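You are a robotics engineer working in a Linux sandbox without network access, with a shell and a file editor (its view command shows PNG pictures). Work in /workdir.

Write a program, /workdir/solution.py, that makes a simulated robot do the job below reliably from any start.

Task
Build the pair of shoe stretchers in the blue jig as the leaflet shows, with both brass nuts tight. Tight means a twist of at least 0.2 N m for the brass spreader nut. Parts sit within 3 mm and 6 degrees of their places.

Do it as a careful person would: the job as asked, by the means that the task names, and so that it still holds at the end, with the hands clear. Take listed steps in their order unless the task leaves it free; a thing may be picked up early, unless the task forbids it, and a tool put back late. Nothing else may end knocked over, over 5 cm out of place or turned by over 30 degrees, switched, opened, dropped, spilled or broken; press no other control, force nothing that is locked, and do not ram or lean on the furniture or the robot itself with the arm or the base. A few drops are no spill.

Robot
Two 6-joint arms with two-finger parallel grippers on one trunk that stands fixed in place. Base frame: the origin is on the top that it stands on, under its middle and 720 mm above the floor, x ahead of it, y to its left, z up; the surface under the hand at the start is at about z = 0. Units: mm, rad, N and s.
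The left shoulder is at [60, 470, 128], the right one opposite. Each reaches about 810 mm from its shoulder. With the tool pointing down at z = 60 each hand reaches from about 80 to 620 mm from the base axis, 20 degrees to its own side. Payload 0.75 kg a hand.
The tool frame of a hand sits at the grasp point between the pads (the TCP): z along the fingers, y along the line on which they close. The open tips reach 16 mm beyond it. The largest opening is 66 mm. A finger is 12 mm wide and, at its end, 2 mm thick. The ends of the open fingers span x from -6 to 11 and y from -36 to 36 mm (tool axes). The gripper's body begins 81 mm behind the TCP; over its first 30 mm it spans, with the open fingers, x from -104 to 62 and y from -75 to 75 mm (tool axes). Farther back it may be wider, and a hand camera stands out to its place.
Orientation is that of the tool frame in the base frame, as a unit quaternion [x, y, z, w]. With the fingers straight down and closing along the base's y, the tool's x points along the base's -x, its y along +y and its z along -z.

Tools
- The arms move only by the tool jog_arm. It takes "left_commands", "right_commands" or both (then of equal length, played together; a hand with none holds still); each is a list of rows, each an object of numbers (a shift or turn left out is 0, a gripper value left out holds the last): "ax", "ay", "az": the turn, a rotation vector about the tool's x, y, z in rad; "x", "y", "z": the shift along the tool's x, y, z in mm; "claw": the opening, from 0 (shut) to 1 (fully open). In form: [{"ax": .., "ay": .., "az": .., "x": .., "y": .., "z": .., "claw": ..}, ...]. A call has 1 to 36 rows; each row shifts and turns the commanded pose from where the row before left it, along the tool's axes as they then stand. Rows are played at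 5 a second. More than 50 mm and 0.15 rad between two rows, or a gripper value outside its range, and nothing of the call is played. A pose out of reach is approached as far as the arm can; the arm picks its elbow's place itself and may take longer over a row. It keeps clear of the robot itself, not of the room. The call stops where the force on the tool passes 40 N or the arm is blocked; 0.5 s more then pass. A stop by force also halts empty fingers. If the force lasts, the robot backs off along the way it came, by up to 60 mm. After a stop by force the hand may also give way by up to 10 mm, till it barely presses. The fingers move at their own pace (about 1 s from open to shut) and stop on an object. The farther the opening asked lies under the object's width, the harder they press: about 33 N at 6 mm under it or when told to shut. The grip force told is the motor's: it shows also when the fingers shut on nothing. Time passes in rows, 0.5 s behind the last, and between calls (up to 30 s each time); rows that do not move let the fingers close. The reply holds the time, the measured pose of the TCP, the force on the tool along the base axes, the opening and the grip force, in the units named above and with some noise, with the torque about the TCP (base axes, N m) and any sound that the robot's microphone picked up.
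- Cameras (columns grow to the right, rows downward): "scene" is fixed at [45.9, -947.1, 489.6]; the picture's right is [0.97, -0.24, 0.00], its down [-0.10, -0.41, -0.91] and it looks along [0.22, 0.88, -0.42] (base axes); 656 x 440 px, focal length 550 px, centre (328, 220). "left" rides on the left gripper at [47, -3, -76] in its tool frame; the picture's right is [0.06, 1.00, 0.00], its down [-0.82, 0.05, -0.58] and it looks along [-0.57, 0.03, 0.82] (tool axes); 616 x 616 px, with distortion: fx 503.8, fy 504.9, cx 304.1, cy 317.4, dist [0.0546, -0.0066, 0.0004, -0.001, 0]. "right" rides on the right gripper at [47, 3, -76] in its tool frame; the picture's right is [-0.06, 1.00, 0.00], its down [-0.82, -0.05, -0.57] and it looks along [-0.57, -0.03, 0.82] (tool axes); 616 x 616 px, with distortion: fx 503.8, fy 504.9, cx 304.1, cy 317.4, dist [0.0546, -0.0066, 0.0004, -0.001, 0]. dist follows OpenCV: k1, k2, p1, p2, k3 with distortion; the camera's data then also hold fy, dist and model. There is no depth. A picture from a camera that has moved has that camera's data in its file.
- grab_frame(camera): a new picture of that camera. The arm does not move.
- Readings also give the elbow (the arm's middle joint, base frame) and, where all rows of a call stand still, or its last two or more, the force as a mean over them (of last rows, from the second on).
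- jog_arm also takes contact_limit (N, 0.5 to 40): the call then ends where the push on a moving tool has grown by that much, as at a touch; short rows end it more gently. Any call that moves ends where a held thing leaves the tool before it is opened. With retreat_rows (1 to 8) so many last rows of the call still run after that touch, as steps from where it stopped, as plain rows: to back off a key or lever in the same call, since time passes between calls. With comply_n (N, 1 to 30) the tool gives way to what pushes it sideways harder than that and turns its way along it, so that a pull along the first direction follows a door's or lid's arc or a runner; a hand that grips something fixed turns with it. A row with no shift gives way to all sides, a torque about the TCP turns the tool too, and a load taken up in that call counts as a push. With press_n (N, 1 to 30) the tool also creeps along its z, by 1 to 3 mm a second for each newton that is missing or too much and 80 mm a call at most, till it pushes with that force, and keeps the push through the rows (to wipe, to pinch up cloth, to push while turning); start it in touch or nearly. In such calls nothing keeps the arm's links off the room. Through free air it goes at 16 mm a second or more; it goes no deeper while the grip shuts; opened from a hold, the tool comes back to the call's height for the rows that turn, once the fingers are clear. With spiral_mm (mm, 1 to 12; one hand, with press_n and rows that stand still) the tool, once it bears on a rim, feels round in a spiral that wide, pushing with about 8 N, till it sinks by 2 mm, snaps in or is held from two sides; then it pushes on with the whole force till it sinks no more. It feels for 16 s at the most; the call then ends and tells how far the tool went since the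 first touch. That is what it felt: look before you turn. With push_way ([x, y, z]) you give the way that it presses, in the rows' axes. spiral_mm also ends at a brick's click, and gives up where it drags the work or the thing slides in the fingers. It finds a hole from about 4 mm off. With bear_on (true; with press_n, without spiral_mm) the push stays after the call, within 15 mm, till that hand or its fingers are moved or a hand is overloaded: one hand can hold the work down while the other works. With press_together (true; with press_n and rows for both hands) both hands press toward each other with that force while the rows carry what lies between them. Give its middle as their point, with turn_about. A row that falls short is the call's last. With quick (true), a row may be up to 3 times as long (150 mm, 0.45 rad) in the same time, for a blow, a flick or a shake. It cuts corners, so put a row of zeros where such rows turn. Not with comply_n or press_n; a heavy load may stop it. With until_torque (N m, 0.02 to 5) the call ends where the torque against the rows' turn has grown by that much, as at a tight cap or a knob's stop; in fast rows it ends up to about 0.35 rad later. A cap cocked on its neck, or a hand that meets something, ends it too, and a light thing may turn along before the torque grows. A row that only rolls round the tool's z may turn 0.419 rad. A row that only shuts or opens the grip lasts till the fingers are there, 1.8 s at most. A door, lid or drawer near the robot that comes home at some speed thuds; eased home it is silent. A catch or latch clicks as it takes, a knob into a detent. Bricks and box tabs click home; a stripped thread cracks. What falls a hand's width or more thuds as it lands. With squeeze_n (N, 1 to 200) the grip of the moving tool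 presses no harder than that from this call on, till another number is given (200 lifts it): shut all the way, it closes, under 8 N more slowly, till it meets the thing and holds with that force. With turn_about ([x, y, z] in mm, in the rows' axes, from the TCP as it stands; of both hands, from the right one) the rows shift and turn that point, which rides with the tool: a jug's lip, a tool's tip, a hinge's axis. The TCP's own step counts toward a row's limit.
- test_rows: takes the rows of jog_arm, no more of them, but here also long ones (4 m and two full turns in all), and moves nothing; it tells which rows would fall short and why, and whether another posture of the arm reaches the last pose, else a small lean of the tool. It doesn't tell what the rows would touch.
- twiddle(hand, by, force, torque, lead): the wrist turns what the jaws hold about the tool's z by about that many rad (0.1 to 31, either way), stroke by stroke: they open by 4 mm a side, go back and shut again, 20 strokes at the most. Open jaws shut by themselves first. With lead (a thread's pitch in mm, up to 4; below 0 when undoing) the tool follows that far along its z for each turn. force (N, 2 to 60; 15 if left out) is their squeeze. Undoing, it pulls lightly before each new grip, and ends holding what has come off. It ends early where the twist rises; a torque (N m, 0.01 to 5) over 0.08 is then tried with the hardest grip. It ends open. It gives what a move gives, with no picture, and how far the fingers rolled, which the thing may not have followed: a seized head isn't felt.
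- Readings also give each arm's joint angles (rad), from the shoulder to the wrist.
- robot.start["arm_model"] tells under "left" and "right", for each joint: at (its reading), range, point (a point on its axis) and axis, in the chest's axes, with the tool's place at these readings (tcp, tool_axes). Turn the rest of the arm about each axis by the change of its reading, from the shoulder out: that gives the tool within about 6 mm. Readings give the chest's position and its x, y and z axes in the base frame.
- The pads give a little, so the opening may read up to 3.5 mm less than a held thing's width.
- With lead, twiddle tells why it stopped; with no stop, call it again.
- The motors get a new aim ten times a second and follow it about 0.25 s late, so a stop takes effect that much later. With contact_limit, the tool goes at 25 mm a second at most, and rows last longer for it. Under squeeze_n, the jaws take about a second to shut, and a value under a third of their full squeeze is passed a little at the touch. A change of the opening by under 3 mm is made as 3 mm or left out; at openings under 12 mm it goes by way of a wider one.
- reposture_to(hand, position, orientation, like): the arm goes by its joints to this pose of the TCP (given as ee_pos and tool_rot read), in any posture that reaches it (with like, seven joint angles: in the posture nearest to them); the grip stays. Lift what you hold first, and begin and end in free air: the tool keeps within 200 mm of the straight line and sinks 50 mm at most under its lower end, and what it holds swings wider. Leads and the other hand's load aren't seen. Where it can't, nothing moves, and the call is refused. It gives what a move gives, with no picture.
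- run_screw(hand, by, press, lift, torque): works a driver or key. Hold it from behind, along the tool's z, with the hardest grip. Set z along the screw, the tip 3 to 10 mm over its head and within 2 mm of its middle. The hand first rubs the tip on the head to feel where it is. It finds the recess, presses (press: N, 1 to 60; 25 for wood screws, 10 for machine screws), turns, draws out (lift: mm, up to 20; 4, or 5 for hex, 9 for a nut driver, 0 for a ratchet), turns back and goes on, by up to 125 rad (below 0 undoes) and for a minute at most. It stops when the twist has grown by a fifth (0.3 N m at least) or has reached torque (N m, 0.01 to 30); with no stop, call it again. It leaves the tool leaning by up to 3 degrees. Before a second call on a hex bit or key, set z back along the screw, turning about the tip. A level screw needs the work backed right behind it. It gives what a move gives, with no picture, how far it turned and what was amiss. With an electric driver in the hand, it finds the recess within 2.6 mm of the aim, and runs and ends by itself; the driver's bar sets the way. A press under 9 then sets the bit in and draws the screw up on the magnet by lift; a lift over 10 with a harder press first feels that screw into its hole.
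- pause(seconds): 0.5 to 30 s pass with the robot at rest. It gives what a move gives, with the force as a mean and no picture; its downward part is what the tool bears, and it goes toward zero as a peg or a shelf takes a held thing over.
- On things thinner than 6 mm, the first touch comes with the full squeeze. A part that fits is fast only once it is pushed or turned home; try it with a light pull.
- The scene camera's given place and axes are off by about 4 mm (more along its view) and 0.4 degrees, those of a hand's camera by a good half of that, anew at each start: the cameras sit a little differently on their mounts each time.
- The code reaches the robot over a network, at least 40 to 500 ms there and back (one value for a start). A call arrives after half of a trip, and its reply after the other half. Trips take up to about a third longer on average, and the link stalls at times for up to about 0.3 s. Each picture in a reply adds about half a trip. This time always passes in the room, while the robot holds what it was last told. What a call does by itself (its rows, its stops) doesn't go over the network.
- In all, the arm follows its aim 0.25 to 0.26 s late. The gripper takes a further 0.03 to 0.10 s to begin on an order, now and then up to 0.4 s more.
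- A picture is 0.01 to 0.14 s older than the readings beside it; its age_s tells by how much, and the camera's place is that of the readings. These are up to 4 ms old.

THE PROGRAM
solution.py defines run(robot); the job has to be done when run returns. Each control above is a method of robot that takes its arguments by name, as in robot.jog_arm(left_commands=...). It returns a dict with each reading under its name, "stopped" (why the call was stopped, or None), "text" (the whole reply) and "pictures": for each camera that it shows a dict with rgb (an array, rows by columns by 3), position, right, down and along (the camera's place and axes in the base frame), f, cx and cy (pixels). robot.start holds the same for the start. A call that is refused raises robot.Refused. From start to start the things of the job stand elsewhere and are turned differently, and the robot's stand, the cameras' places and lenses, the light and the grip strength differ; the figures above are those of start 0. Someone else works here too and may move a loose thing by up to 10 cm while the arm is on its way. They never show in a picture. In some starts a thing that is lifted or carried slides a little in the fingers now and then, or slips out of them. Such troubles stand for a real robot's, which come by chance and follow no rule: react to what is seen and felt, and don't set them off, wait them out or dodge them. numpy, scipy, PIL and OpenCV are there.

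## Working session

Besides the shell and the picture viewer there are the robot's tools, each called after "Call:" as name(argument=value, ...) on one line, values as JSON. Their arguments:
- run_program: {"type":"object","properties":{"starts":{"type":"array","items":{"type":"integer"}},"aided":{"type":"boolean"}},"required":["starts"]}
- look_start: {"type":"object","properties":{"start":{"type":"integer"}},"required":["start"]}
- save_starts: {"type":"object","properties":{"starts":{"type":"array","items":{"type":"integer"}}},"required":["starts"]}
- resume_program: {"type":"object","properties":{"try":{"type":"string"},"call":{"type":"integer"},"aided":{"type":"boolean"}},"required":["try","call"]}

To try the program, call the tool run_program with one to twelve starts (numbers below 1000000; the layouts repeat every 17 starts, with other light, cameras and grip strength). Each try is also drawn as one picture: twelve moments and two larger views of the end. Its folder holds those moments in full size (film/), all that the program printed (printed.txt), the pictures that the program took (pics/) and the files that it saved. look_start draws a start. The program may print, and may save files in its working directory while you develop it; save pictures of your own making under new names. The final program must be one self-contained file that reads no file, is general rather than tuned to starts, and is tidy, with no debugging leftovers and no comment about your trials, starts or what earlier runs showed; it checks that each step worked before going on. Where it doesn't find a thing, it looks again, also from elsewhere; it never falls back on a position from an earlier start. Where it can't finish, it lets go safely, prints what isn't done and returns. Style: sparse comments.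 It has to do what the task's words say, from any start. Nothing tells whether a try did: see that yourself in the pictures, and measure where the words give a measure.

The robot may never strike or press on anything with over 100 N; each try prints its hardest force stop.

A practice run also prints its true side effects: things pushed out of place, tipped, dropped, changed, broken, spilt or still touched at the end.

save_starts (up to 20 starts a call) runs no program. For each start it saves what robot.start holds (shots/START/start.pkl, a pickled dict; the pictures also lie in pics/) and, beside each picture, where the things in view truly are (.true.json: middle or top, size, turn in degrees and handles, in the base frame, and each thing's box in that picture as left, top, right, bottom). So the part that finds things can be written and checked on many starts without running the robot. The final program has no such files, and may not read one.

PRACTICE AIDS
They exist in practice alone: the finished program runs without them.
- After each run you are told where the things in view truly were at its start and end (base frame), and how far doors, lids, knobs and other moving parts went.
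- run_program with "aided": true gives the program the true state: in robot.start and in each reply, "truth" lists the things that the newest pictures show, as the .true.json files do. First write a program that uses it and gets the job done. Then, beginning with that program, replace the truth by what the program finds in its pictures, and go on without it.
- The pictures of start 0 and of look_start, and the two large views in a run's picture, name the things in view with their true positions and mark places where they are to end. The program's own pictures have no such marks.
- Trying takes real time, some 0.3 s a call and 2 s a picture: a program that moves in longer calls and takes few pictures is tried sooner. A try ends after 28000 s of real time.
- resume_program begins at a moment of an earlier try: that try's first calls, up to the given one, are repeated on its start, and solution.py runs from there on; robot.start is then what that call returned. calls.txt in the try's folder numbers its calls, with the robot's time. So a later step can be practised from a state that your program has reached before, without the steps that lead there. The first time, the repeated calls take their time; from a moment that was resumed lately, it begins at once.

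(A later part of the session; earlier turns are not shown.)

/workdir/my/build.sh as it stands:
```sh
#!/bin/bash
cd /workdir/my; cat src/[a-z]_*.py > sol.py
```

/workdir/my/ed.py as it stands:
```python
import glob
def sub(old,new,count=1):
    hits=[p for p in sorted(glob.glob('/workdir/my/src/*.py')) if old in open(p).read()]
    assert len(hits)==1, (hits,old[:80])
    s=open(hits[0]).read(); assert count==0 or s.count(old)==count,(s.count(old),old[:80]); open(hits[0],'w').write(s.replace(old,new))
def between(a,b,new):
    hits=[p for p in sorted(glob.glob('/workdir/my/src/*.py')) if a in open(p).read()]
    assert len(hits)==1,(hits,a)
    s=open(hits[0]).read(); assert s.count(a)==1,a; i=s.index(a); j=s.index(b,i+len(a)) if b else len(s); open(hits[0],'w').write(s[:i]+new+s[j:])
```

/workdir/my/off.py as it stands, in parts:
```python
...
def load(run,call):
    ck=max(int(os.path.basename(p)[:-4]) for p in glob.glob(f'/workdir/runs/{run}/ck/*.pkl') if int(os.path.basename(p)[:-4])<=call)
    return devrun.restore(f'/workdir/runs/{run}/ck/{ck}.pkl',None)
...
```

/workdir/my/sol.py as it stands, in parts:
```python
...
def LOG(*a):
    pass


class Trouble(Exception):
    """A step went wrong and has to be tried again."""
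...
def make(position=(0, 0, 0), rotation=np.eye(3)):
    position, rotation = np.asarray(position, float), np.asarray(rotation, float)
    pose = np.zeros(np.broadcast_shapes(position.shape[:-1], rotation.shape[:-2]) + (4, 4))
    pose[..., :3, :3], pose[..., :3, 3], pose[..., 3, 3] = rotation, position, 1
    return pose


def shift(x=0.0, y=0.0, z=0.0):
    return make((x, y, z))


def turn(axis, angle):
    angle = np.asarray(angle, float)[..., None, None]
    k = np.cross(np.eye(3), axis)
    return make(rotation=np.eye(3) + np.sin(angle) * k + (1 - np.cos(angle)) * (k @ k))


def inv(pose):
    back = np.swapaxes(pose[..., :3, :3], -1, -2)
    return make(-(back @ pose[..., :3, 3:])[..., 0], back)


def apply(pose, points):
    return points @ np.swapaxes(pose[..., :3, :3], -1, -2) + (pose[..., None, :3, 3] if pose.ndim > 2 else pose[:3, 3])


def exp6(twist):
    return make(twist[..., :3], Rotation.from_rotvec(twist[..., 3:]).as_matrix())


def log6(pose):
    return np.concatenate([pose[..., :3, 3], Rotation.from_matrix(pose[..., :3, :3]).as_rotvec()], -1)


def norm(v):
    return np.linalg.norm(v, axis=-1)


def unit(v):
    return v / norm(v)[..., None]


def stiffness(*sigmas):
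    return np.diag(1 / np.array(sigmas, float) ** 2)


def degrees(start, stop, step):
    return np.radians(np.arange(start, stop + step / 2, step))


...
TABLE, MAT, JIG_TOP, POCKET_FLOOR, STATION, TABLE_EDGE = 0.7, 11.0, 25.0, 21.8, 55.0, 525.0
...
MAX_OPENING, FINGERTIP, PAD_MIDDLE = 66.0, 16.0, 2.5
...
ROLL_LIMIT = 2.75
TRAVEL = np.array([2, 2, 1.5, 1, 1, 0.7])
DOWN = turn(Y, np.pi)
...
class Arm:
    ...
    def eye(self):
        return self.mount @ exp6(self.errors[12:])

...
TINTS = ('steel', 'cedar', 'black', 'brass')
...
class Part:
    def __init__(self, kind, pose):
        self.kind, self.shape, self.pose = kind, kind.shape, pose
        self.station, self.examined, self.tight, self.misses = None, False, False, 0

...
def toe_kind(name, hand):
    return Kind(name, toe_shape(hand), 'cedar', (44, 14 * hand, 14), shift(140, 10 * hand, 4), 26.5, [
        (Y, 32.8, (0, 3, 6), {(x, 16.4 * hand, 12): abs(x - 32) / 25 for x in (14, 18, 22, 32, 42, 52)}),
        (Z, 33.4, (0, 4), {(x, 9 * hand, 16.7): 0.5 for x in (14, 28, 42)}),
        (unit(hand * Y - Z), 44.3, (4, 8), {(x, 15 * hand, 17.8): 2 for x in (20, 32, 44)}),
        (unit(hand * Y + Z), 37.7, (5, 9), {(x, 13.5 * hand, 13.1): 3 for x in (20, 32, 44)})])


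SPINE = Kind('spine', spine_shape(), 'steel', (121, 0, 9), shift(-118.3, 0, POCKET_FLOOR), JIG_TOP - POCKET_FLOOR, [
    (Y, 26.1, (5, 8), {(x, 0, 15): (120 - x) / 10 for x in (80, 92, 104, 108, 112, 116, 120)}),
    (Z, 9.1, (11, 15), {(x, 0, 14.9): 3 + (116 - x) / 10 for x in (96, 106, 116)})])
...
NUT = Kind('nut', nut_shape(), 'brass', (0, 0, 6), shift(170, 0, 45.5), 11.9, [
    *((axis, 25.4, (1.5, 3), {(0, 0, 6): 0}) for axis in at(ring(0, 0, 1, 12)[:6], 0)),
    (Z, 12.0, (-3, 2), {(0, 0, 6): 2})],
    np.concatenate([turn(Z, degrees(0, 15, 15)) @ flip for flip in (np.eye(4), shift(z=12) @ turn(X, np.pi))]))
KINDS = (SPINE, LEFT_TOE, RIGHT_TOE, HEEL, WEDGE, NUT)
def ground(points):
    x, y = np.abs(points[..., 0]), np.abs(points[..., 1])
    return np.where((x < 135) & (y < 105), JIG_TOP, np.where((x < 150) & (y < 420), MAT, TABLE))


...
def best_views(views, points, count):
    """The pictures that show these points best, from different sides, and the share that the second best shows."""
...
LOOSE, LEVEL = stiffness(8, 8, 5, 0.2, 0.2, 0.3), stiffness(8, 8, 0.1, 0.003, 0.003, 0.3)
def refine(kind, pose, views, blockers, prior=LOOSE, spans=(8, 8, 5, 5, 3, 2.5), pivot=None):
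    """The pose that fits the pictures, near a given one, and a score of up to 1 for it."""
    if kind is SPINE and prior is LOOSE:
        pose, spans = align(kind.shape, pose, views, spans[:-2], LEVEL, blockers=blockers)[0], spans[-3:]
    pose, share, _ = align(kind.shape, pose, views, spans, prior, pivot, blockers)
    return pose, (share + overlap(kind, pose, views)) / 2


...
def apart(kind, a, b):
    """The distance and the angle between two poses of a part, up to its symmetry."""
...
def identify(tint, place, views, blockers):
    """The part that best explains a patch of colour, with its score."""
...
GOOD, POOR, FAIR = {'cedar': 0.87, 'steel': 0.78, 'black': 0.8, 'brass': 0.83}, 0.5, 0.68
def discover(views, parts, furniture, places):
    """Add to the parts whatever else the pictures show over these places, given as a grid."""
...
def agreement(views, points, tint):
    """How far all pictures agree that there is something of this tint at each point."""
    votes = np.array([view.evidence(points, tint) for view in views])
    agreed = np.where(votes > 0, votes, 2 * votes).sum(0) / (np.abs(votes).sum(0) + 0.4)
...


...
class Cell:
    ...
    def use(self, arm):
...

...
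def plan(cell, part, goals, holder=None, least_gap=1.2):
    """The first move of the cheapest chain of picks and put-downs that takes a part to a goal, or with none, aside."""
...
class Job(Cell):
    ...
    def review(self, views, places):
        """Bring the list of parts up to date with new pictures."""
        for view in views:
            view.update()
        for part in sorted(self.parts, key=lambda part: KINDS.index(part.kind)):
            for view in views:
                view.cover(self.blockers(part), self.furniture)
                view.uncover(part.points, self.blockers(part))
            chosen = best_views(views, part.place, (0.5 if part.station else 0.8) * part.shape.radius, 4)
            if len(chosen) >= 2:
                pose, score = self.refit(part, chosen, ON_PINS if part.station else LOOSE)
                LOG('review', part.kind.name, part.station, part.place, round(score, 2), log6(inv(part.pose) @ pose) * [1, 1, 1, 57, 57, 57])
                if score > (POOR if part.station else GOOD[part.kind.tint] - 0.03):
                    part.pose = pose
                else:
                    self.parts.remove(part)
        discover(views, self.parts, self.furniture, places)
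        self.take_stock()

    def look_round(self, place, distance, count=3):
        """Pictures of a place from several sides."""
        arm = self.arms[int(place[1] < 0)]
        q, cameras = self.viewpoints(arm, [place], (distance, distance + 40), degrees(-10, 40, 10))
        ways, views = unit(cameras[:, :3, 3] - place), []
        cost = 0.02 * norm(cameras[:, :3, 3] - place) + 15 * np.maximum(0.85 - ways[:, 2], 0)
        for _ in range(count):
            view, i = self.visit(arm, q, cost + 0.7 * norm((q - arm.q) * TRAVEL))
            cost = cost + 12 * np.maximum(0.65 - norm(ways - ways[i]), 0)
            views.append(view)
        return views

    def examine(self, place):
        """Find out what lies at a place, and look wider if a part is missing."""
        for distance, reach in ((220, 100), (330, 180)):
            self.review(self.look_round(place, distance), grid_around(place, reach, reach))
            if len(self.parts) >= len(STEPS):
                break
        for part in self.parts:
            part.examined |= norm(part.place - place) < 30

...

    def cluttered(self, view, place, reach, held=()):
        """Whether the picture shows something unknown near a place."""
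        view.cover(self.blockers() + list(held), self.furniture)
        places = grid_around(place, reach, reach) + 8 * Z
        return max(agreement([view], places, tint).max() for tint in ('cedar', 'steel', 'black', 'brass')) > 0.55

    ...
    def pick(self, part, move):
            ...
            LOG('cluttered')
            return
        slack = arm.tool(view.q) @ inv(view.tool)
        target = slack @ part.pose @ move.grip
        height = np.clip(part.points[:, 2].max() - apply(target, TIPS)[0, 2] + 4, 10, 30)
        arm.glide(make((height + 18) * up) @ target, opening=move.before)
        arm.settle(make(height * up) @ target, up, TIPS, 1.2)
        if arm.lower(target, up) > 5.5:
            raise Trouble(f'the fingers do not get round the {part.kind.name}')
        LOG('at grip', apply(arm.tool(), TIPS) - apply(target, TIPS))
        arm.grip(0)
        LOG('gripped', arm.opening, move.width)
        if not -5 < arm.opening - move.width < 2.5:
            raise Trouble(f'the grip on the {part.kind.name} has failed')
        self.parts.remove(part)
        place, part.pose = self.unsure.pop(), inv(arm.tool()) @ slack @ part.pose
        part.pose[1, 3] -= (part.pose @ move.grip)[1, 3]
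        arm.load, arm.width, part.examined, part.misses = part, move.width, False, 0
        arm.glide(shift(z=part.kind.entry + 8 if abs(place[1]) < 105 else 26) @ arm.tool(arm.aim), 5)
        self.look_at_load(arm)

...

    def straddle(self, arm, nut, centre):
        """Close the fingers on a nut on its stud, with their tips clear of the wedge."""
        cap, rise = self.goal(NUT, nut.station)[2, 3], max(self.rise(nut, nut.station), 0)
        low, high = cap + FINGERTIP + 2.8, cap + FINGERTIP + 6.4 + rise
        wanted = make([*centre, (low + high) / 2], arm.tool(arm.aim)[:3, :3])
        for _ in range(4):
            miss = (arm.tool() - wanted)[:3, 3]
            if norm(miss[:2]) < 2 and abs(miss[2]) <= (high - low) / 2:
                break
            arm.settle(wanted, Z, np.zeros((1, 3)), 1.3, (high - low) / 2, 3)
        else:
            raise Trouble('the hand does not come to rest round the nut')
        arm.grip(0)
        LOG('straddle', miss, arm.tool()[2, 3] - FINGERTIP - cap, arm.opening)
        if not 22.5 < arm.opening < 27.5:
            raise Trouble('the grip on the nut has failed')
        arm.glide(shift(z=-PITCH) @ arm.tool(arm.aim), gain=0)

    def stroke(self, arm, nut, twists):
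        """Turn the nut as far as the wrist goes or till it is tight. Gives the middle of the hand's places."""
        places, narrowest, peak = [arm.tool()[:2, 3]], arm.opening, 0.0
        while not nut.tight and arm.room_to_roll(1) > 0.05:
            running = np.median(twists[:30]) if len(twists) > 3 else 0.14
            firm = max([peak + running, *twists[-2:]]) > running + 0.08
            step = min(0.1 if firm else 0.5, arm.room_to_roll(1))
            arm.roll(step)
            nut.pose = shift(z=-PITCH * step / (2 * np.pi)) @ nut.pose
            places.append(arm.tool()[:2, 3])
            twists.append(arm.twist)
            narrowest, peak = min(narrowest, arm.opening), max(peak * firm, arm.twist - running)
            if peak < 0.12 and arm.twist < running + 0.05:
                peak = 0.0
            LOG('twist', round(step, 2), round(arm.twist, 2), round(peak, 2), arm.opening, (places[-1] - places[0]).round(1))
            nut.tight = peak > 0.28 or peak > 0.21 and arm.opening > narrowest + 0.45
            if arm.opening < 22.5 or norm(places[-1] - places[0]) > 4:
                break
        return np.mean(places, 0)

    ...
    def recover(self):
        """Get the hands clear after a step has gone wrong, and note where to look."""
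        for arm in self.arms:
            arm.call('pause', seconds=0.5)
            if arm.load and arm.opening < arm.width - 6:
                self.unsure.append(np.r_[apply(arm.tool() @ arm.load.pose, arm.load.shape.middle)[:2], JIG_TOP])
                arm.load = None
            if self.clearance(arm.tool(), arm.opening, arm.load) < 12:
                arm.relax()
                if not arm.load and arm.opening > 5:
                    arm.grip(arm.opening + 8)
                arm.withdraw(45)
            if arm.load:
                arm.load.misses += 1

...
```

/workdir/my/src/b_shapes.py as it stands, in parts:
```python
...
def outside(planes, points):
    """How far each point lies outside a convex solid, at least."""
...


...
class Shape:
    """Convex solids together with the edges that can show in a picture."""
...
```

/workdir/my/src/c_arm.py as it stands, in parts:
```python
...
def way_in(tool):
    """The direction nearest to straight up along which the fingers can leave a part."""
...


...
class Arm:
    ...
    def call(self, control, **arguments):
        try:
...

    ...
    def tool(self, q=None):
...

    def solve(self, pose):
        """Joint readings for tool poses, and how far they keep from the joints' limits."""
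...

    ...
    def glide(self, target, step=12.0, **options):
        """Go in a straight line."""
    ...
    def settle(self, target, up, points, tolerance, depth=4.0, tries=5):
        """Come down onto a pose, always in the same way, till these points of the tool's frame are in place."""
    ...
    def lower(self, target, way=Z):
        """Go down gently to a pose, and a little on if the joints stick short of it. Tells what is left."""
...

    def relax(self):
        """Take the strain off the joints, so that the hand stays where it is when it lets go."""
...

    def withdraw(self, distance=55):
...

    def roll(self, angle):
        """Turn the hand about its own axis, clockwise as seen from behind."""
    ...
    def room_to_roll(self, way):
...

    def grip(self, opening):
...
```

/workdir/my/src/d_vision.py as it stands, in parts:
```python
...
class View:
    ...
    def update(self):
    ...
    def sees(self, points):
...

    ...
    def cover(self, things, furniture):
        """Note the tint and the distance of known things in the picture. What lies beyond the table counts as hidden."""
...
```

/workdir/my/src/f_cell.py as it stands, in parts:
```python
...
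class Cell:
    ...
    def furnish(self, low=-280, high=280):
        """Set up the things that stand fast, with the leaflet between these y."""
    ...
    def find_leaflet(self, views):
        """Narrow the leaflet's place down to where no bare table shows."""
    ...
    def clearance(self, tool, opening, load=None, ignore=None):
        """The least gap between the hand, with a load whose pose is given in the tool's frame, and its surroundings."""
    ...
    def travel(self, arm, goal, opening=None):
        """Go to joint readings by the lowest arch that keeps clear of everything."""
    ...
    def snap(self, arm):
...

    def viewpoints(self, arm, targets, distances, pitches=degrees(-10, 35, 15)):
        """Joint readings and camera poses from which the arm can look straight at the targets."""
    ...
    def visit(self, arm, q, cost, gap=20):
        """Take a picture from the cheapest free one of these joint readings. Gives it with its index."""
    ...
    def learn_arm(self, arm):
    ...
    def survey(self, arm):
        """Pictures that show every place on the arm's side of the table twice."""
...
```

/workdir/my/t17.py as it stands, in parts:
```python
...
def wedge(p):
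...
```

```bash
cd /workdir/my; cat > e2.py <<'EOF'
from ed import *
sub("(unit(hand * Y - Z), 44.3, (4, 8), {(x, 15 * hand, 17.8): 2","(unit(hand * Y - Z), 44.5, (4, 8), {(x, 15.4 * hand, 17.2): 2")
sub("{(x, 13.5 * hand, 13.1): 3","{(x, 13.8 * hand, 13.2): 3")
sub("        self.station, self.examined, self.tight, self.misses = None, False, False, 0","        self.station, self.looks, self.tight, self.misses = None, 0, False, 0")
EOF
python e2.py; cat > src/h_job.py <<'EOF'
# ---------------------------------------------------------------- the job

STEPS = [(kind, station) for kind in KINDS for station in (1, -1)]
IN_HAND, ON_PINS = stiffness(3, 0.7, 3, 0.04, 0.15, 0.04), stiffness(1.5, 1.5, 6, 0.04, 0.04, 0.04)
SEATED = stiffness(0.7, 0.7, 0.05, 0.001, 0.001, 0.008)
LEAD_IN, PITCH = 5.6, 1.0
TIPS = np.array([[PAD_MIDDLE, 0, FINGERTIP]])


def grid_around(place, half_x, half_y):
    cells = np.moveaxis(np.mgrid[-half_x:half_x + 1:4.0, -half_y:half_y + 1:4.0], 0, -1) + place[:2]
    return np.dstack([cells, ground(cells)])


def heading(pose):
    return np.arctan2(pose[1, 0], pose[0, 0])


def in_pocket(pose, station):
    """The pose nearest to this one that a spine can have in its pocket."""
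    middle, home = SPINE.shape.middle, shift(y=station * STATION) @ SPINE.seat
    off = np.clip(apply(inv(home) @ pose, middle) - middle, -1.6, 1.6)
    return home @ shift(*(middle + off)[:2]) @ turn(Z, np.clip(heading(pose), -0.018, 0.018)) @ shift(*-middle[:2])


class Job(Cell):
    def __init__(self, robot):
        super().__init__(robot)
        self.unsure, self.counted, self.searches = [], 0, 0

    # what is done

    def seated(self, kind, station):
        return next((part for part in self.parts if part.kind is kind and part.station == station), None)

    def goal(self, kind, station):
        return (shift(y=station * STATION) if kind is SPINE else self.seated(SPINE, station).pose) @ kind.seat

    def undone(self):
        return [(kind, station) for kind, station in STEPS
                if not self.seated(kind, station) or kind is NUT and not self.seated(kind, station).tight]

    def rise(self, part, station):
        return part.place[2] - apply(self.goal(part.kind, station), part.shape.middle)[2]

    def sits(self, part, station):
        kind, goal = part.kind, self.goal(part.kind, station)
        off, angle = part.place - apply(goal, kind.shape.middle), apart(kind, part.pose, goal)[1]
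        if kind is NUT:
            return norm(off[:2]) < 3 and -2.5 < off[2] < LEAD_IN + 3 and angle < 0.2
        rise = off[2] + norm(part.pose[2, :2] * np.ptp(kind.shape.hull, axis=0)[:2]) / 2
        return norm(off[:2]) < 2.7 and off[2] > -2.7 and rise < (2.1 if kind is SPINE else 3.2) and angle < 0.1

    def take_stock(self):
        for part in self.parts:
            part.station = None
        for (kind, station), part in itertools.product(STEPS, self.parts):
            if part.kind is kind and not self.seated(kind, station) and (kind is SPINE or self.seated(SPINE, station)):
                if self.sits(part, station):
                    part.station, part.pose = station, in_pocket(part.pose, station) if kind is SPINE else part.pose
        for part in self.parts:
            part.tight = part.tight and bool(part.station) and self.rise(part, part.station) < 2.2

    def obstacles(self, kind, station):
        """The loose parts that lie on a seat or close by it."""
        found = []
        for part in self.parts:
            points = part.points[(part.points[:, 2] > JIG_TOP) & (ground(part.points) == JIG_TOP)]
            flat = apply(inv(self.goal(kind, station)), points) * [1, 1, 0] + 4 * Z
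            if not part.station and (outside(kind.shape.envelope, flat) < 14).any():
                found.append(part)
        return found

    # looking

    def refit(self, part, views, prior, spans=(8, 5, 3, 2.5)):
        blockers = self.blockers(part) + [(arm.load.shape, view.tool @ arm.load.pose) for arm in self.arms
                                          for view in views[:1] if arm.load and view.arm is arm]
        for view in views:
            view.cover(blockers, self.furniture)
        return refine(part.kind, part.pose, views, blockers, prior, spans)

    def recheck(self, part, views):
        """Measure a known part anew, and forget it if it is plainly gone."""
        views = [view for view in views if view.sees(part.points[::20]).any()]
        for view in views:
            view.cover(self.blockers(part), self.furniture)
        chosen, shown = best_views(views, part.points[::5], 4)
        if len(chosen) < 2:
            return
        laden = part.kind is SPINE and part.station and sum(p.station == part.station for p in self.parts) > 1
        pose, score = self.refit(part, chosen, SEATED if laden else ON_PINS if part.station else LOOSE)
        LOG('review', part.kind.name, part.station, part.place, round(score, 2), round(shown, 2), log6(inv(part.pose) @ pose) * [1, 1, 1, 57, 57, 57])
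        if score > (FAIR if part.station else GOOD[part.kind.tint]):
            part.pose = pose
        elif shown > 0.45 and not laden:
            better, other = identify(part.kind.tint, part.place, views, self.blockers(part))
            LOG('instead', round(better, 2), other and (other.kind.name, other.place))
            if better > max(score + 0.03, FAIR - 0.05):
                other.looks = part.looks
                self.parts[self.parts.index(part)] = other
            elif score > (POOR if part.station else FAIR - 0.08):
                part.pose = pose
            else:
                self.parts.remove(part)

    def review(self, views, places):
        """Bring the list of parts up to date with new pictures."""
        for view in views:
            view.update()
        for part in sorted(self.parts, key=lambda part: (not part.station, KINDS.index(part.kind))):
            self.recheck(part, views)
        discover(views, self.parts, self.furniture, places)
        self.take_stock()

    def look_round(self, place, distance, count=3):
        """Pictures of a place from several sides."""
        arm = self.arms[int(place[1] < 0)]
        q, cameras = self.viewpoints(arm, [place], (distance, distance + 40), degrees(-10, 40, 10))
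        ways, views = unit(cameras[:, :3, 3] - place), []
        cost = 0.02 * norm(cameras[:, :3, 3] - place) + 15 * np.maximum(0.85 - ways[:, 2], 0) + self.random.random(len(q))
        for _ in range(count):
            view, i = self.visit(arm, q, cost + 0.7 * norm((q - arm.q) * TRAVEL))
            cost = cost + 12 * np.maximum(0.65 - norm(ways - ways[i]), 0)
            views.append(view)
        return views

    def examine(self, place):
        """Find out what lies at a place, and look wider if a part is missing."""
        for distance, reach in ((220, 100), (330, 180)):
            self.review(self.look_round(place, distance), grid_around(place, reach, reach))
            if len(self.parts) >= self.counted:
                break
        else:
            self.search()
        for part in self.parts:
            part.looks += norm(part.place - place) < 30

    def search(self):
        views = [view for arm in self.arms[::-1] for view in self.survey(arm)]
        if self.searches:
            views += [view for y in (STATION, -STATION) for x in (50, -60)
                      for view in self.look_round(np.array([x, y, JIG_TOP]), 220)]
        self.find_leaflet(views)
        self.review(views, grid_around(np.array([-20, 0]), 280, 520))
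        self.ceiling, self.counted, self.searches = TABLE, min(len(self.parts), len(STEPS)), self.searches + 1
        LOG('found', len(self.parts), [(p.kind.name, p.place.round().tolist()) for p in self.parts if not p.station])

    def cluttered(self, view, place, reach):
        """Whether the picture shows something unknown near a place."""
        view.cover(self.blockers(), self.furniture)
        places = grid_around(place, reach, reach) + 8 * Z
        return max(agreement([view], places, tint).max() for tint in TINTS) > 0.55

    def look_at_load(self, arm, doubt=0.05):
        """Measure the pose of the part in the hand. Gives the picture, and whether the part is where it was.

        One picture says little about the distance from the camera, so that is taken to stay, unless the part has slid.
        """
        part, view = arm.load, self.snap(arm)
        view.cover((), Shape())
        pivot, known = view.tool @ shift(PAD_MIDDLE, 0, 10), view.tool @ part.pose

        def fit(motion, fixed, sigma):
            prior = IN_HAND + np.pad(np.outer(fixed, fixed), (0, 3)) / sigma ** 2
            return refine(part.kind, pivot @ motion @ inv(pivot) @ known, [view], (), prior, (14, 9, 6, 4, 3), pivot)

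        pose, score = fit(np.eye(4), unit(apply(inv(pivot), view.pose[:3, 3])), doubt)
        moved, enough = log6(inv(pivot) @ pose @ inv(known) @ pivot), GOOD[part.kind.tint] - 0.1 - 0.08 * (part.kind is NUT)
        if score < enough or norm(moved[[0, 2]]) > 1.5 or abs(moved[4]) > 0.06:
            down, score = unit(-view.tool[2, :3] * [1, 0, 1]), score - 0.04 * (norm(moved[[0, 2]]) > 1.5)
            for angle, slide in itertools.product((0, -0.25, 0.25, -0.55, 0.55, -0.9, 0.9), (0, 5, -5, 10)):
                other, better = fit(make(slide * down) @ turn(Y, angle), np.cross(Y, down), 0.6)
                if better > score + 0.02:
                    pose, score = other, better
                    LOG('slid', angle, slide, round(score, 2))
                if score > enough:
                    break
        moved = log6(inv(pivot) @ pose @ inv(known) @ pivot)
        LOG('load', round(score, 2), moved * [1, 1, 1, 57, 57, 57], arm.opening)
        if score < POOR:
            part.misses = 5
        else:
            part.pose = inv(view.tool) @ pose
        return view, score >= POOR and norm(moved[:3]) < 2 and norm(moved[3:]) < 0.07

    # handling

    def pick(self, part, move):
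        arm, up = move.arm, way_in(part.pose @ move.grip)
        self.failures.append(part.pose @ move.grip)
        self.use(arm)
        self.travel(arm, arm.solve(make(65 * up) @ part.pose @ move.grip)[0], MAX_OPENING)
        view = self.snap(arm)
        pose, score = self.refit(part, [view], LEVEL)
        distance, angle = apart(part.kind, pose, part.pose)
        LOG('confirm', part.kind.name, round(score, 2), round(distance, 1), round(angle * 57, 1), part.looks)
        self.unsure.append(part.place)
        if score > (0.55 if part.looks else FAIR) and distance < 5 and angle < 0.12:
            part.pose = pose
        elif part.looks < 3:
            return self.failures.pop()
        if not part.looks and self.cluttered(view, apply(pose, move.grip[:3, 3]), 48):
            LOG('cluttered')
            return self.failures.pop()
        slack = arm.tool(view.q) @ inv(view.tool)
        target = slack @ part.pose @ move.grip
        height = np.clip(part.points[:, 2].max() - apply(target, TIPS)[0, 2] + 4, 10, 30)
        arm.glide(make((height + 18) * up) @ target, opening=move.before)
        arm.settle(make(height * up) @ target, up, TIPS, 1.2)
        if arm.lower(target, up) > 5.5:
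            raise Trouble(f'the fingers do not get round the {part.kind.name}')
        LOG('at grip', apply(arm.tool(), TIPS) - apply(target, TIPS))
        arm.grip(0)
        LOG('gripped', arm.opening, move.width)
        if not -5 < arm.opening - move.width < 2.5:
            raise Trouble(f'the grip on the {part.kind.name} has failed')
        self.parts.remove(part)
        self.failures.pop()
        place, part.pose = self.unsure.pop(), inv(arm.tool()) @ slack @ part.pose
        part.pose[1, 3] -= (part.pose @ move.grip)[1, 3]
        arm.load, arm.width, part.looks, part.misses = part, move.width, 0, 0
        on_jig = ground(place) == JIG_TOP
        arm.glide(shift(z=max(part.kind.entry + 8, 26) if on_jig else 26) @ arm.tool(arm.aim), 5)
        if on_jig:
            self.unsure.append(place)
        self.look_at_load(arm, 0.4)

    def release(self, arm, move, pose):
        """Let go, draw back and take a picture of the part."""
        part = arm.load
        arm.relax()
        part.pose, arm.load = pose, None
        self.parts.append(part)
        self.unsure.append(part.place)
        arm.grip(move.after)
        arm.withdraw()
        arm.grip(MAX_OPENING)
        return self.snap(arm)

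    def put_down(self, arm, move):
        part = arm.load
        self.failures.append(move.pose @ inv(part.pose))
        self.travel(arm, arm.solve(shift(z=30) @ move.pose @ inv(part.pose))[0])
        view, steady = self.look_at_load(arm)
        if steady or part.misses >= 5:
            target = arm.tool(view.q) @ inv(view.tool) @ move.pose @ inv(part.pose)
            arm.settle(shift(z=9) @ target, Z, apply(part.pose, part.shape.middle[None]), 2, tries=2)
            arm.lower(shift(z=-1) @ target)
            LOG('put', arm.tool()[:3, 3] - target[:3, 3])
            pose, score = self.refit(part, [self.release(arm, move, move.pose)], LEVEL)
            LOG('rests', round(score, 2), apart(part.kind, pose, part.pose))
            if score > GOOD[part.kind.tint] - 0.1:
                part.pose = pose
                self.unsure.pop()
        self.failures.pop()

    def line_up(self, arm, station, move):
        """Hold the part just over its seat. Gives the tool's pose with the part home, or None if the part has slid."""
        part, kind = arm.load, arm.load.kind
        twin, hover = inv(self.goal(kind, station)) @ move.pose, kind.entry + 4
        marks = np.array([hole for hole, _, _ in kind.shape.holes[1::2]]
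                         or ([(10, 0, 0), (196, 0, 0)] if kind is SPINE else [apply(inv(twin), np.zeros(3))]), float)
        dither = shift(*self.random.normal(0, 0.4 * min(max(part.misses - 1, 0), 2), 2))
        self.travel(arm, arm.solve(shift(z=hover + 22) @ move.pose @ inv(part.pose))[0])
        for attempt in range(4):
            view, steady = self.look_at_load(arm)
            if not steady:
                return None
            if kind is not SPINE and not (kind is NUT and attempt):
                spine = self.seated(SPINE, station)
                pose, score = self.refit(spine, [view], SEATED, (6, 4, 3))
                LOG('spine', round(score, 2), log6(inv(spine.pose @ shift(170)) @ pose @ shift(170)) * [1, 1, 1, 57, 57, 57])
                if score > POOR:
                    spine.pose = spine.pose @ exp6(log6(inv(spine.pose) @ pose) * 0.7 / (attempt + 1))
            goal = dither @ self.goal(kind, station) @ twin
            miss = apply(view.tool @ part.pose, marks) - apply(shift(z=hover) @ goal, marks)
            target = arm.tool(view.q) @ inv(view.tool) @ goal @ inv(part.pose)
            LOG('miss', miss.ravel(), 'slack', arm.tool(view.q)[:3, 3] - view.tool[:3, 3])
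            if attempt == 3 or attempt and norm(miss[:, :2]).max() < 0.9 and np.ptp(miss[:, 2]) < 2:
                return target
            arm.settle(shift(z=hover) @ target, Z, apply(part.pose, marks), 0.7)

    def insert(self, arm, station, move):
        part, kind = arm.load, arm.load.kind
        target = self.line_up(arm, station, move)
        if target is None:
            return
        entered = max(kind.entry - 7, -2)
        height = arm.lower(shift(z=entered) @ target) + entered
        LOG('down', arm.tool()[:3, 3] - target[:3, 3])
        if height > kind.entry - (1.3 if kind is SPINE else 2.5):
            part.misses += 1
            LOG('BLOCKED')
            if part.misses == 5:
                self.unsure.append(move.pose[:3, 3])
            return arm.glide(shift(z=kind.entry + 26) @ target, 5)
        if kind not in (SPINE, NUT):
            arm.lower(shift(z=-0.5) @ target)
            LOG('home', arm.tool()[:3, 3] - target[:3, 3])
        view = self.release(arm, move, shift(z=LEAD_IN * (kind is NUT)) @ move.pose)
        (pose, score), (free, better) = (self.refit(part, [view], prior) for prior in (SEATED, ON_PINS))
        LOG('SET', kind.name, station, round(score, 2), round(better, 2), log6(inv(part.pose) @ pose)[:3], log6(inv(part.pose) @ free) * [1, 1, 1, 57, 57, 57])
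        if score > max(FAIR, better - 0.05):
            part.pose = pose
            if kind is not SPINE and self.sits(part, station):
                part.station = station
                self.unsure.pop()

    # the nut

    def straddle(self, arm, nut, centre):
        """Close the fingers on a nut on its stud, with their tips clear of the wedge."""
        cap, rise = self.goal(NUT, nut.station)[2, 3], max(self.rise(nut, nut.station), 0)
        low, high = cap + FINGERTIP + 2.8, cap + FINGERTIP + 6.4 + rise
        wanted = make([*centre, (low + high) / 2], arm.tool(arm.aim)[:3, :3])
        for attempt in itertools.count():
            miss = (arm.tool() - wanted)[:3, 3]
            if norm(miss[:2]) < 2 and abs(miss[2]) <= (high - low) / 2:
                break
            if attempt == 3:
                raise Trouble('the hand does not come to rest round the nut')
            arm.settle(wanted, Z, np.zeros((1, 3)), 1.3, (high - low) / 2, 3)
        arm.grip(0)
        LOG('straddle', miss, arm.tool()[2, 3] - FINGERTIP - cap, arm.opening)
        if not 22.5 < arm.opening < 27.5:
            raise Trouble('the grip on the nut has failed')
        arm.glide(shift(z=-PITCH) @ arm.tool(arm.aim), gain=0)

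    def stroke(self, arm, nut, twists):
        """Turn the nut as far as the wrist goes or till it is tight. Gives the middle of the hand's places."""
        places, narrowest, peak = [arm.tool()[:2, 3]], arm.opening, 0.0
        while not nut.tight and arm.room_to_roll(1) > 0.05:
            running = np.median(twists[:30]) if len(twists) > 3 else 0.14
            firm = max([peak + running, *twists[-2:]]) > running + 0.08
            step = min(0.1 if firm else 0.5, arm.room_to_roll(1))
            arm.roll(step)
            nut.pose = shift(z=-PITCH * step / (2 * np.pi)) @ nut.pose
            places.append(arm.tool()[:2, 3])
            twists.append(arm.twist)
            narrowest, peak = min(narrowest, arm.opening), max(peak * firm, arm.twist - running)
            if peak < 0.12 and arm.twist < running + 0.05:
                peak = 0.0
            LOG('twist', round(step, 2), round(arm.twist, 2), round(peak, 2), arm.opening, (places[-1] - places[0]).round(1))
            nut.tight = peak > 0.28 or peak > 0.21 and arm.opening > narrowest + 0.45
            if arm.opening < 22.5 or norm(places[-1] - places[0]) > 4:
                break
        return np.mean(places, 0)

    def tighten(self, nut):
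        """Run a nut down its stud, stroke by stroke, and tighten it by feel."""
        arm, centre, twists = self.arms[nut.station < 0], nut.place[:2], []
        q = arm.solve(make(nut.place + 40 * Z) @ turn(Z, degrees(0, 350, 10)) @ DOWN)[0]
        self.unsure.append(nut.place)
        self.use(arm)
        self.travel(arm, q[np.abs(q[:, 5] - arm.side * ROLL_LIMIT).argmin()], 34)
        for strokes in range(11):
            arm.roll(-arm.room_to_roll(-1))
            self.straddle(arm, nut, centre)
            centre = self.stroke(arm, nut, twists)
            arm.relax()
            arm.grip(34)
            if nut.tight:
                break
        LOG('NUT', nut.tight, strokes, self.rise(nut, nut.station))
        nut.pose = self.goal(NUT, nut.station)
        arm.withdraw()

    # the order of work

    def choose(self, parts, goals, station, holder=None):
        """The part that is easiest to take to the goals, and its first move. Tight grips are the last resort."""
        for least_gap in (1.2, -1, -4):
            options = []
            for part in parts:
                try:
                    move = plan(self, part, goals, holder, least_gap)
                    on_jig = ground(part.place) == JIG_TOP
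                    options.append((move.cost - station * part.place[1] / 100 - 20 * on_jig, part, move))
                except Trouble as trouble:
                    LOG(trouble, least_gap)
            if options:
                return min(options, key=lambda option: option[0])[1:]
        if not holder:
            self.unsure += [part.place for part in parts]
        raise Trouble(f'no grip takes the {parts[0].kind.name} to its place')

    def advance(self, kind, station):
        obstacles, goals = self.obstacles(kind, station), self.goal(kind, station) @ kind.twins
        for arm in self.arms:
            if arm.load:
                wanted = arm.load.kind is kind and not obstacles and not self.seated(kind, station)
                move = self.choose([arm.load], goals if wanted else None, station, arm)[1]
                return self.insert(arm, station, move) if move.final else self.put_down(arm, move)
        if obstacles:
            wanted = [part.kind for part in obstacles] == [kind]
            return self.pick(*self.choose(obstacles, goals if wanted else None, station))
        if self.seated(kind, station):
            return self.tighten(self.seated(kind, station))
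        loose = [part for part in self.parts if part.kind is kind and not part.station]
        if loose:
            return self.pick(*self.choose(loose, goals, station))
        self.search()

    def recover(self):
        """Get the hands clear after a step has gone wrong, and note where to look."""
        for arm in self.arms:
            arm.call('pause', seconds=0.5)
            dropped = arm.dropped
            if dropped:
                self.unsure.append(np.r_[apply(arm.tool() @ arm.load.pose, arm.load.shape.middle)[:2], JIG_TOP])
                arm.load = None
            if dropped or self.clearance(arm.tool(), arm.opening, arm.load) < 12:
                arm.relax()
                if not arm.load and arm.opening > 5:
                    arm.grip(arm.opening + 8)
                arm.withdraw(45)
            if arm.load:
                arm.load.misses += 1

    def prepare(self):
        for arm in self.arms:
            self.learn_arm(arm)
        self.furnish()
        self.search()

    def work(self):
        shaken, inspected = False, False
        for _ in range(150):
            try:
                if shaken:
                    shaken = False
                    self.recover()
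                elif self.unsure and not any(arm.load for arm in self.arms):
                    place = self.unsure[-1]
                    self.unsure = [other for other in self.unsure if norm(other - place) > 45]
                    self.examine(place)
                elif self.undone() and self.searches < 8:
                    inspected = False
                    self.advance(*self.undone()[0])
                elif not inspected:
                    inspected, self.unsure = True, [np.array([-20, y, 45]) for y in (-STATION, STATION)]
                else:
                    break
            except Trouble as trouble:
                LOG('TROUBLE', trouble)
                shaken = True
        for arm in self.arms:
            self.use(arm)
        LOG('DONE', [(kind.name, station) for kind, station in self.undone()])


def run(robot):
    job = Job(robot)
    job.prepare()
    job.work()
EOF
./build.sh; cat replay.py | head -40
```

```text
import sys,os
import dev,devrun
run='/workdir/runs/'+sys.argv[1]; os.chdir(run); dev.LOGFILE='replay.txt'
if os.path.exists('replay.txt'): os.remove('replay.txt')
devrun.run(dev.Player(run,int(sys.argv[2]) if len(sys.argv)>2 else 10**9),t=1e9,trouble=99)
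```

```bash
cd /workdir; ls my; ls runs | tail -5; wc -l my/src/*.py
```

```text
__pycache__
a.png
an8.py
an8b.py
an9.py
b.png
build.sh
c.png
cal1.py
cal2.py
cal3.py
cal4.py
cal5.py
cams1.pkl
cams2.pkl
cams3.pkl
crop.py
dev.py
devrun.py
e1.py
e2.py
ed.py
fit2.py
fit_heel.py
fit_rest.py
fit_rest2.py
fit_spine.py
fric.py
fric2.py
heel.pkl
jigmean.npy
kin.py
lg.sh
mont.py
nut.pkl
o.png
o1.txt
o2.txt
off.py
ovs.py
parts0.pkl
parts0.py
parts10.pkl
parts13.pkl
parts15.pkl
parts5.pkl
parts6.pkl
parts7.pkl
parts9.pkl
replay.py
scenes0.png
scenes1.png
scenes2.png
seg.sh
shapefit.py
sheet.py
sol.py
spine.pkl
spine2.pkl
spine3.pkl
src
src_018
t1.py
t10.py
t11.py
t12.py
t13.py
t14.py
t15.py
t16.py
t17.py
t2.py
t3.py
t4.py
t5.py
t6.py
t7.py
t8.py
t9.py
toe.pkl
toe2.pkl
truth.py
vis0.py
wedge.pkl
xlib.py
018_start10
018_start3
018_start5
018_start6
018_start7
   79 my/src/a_geometry.py
  187 my/src/b_shapes.py
  242 my/src/c_arm.py
  259 my/src/d_vision.py
  262 my/src/e_parts.py
  194 my/src/f_cell.py
  121 my/src/g_plan.py
  456 my/src/h_job.py
 1800 total
```

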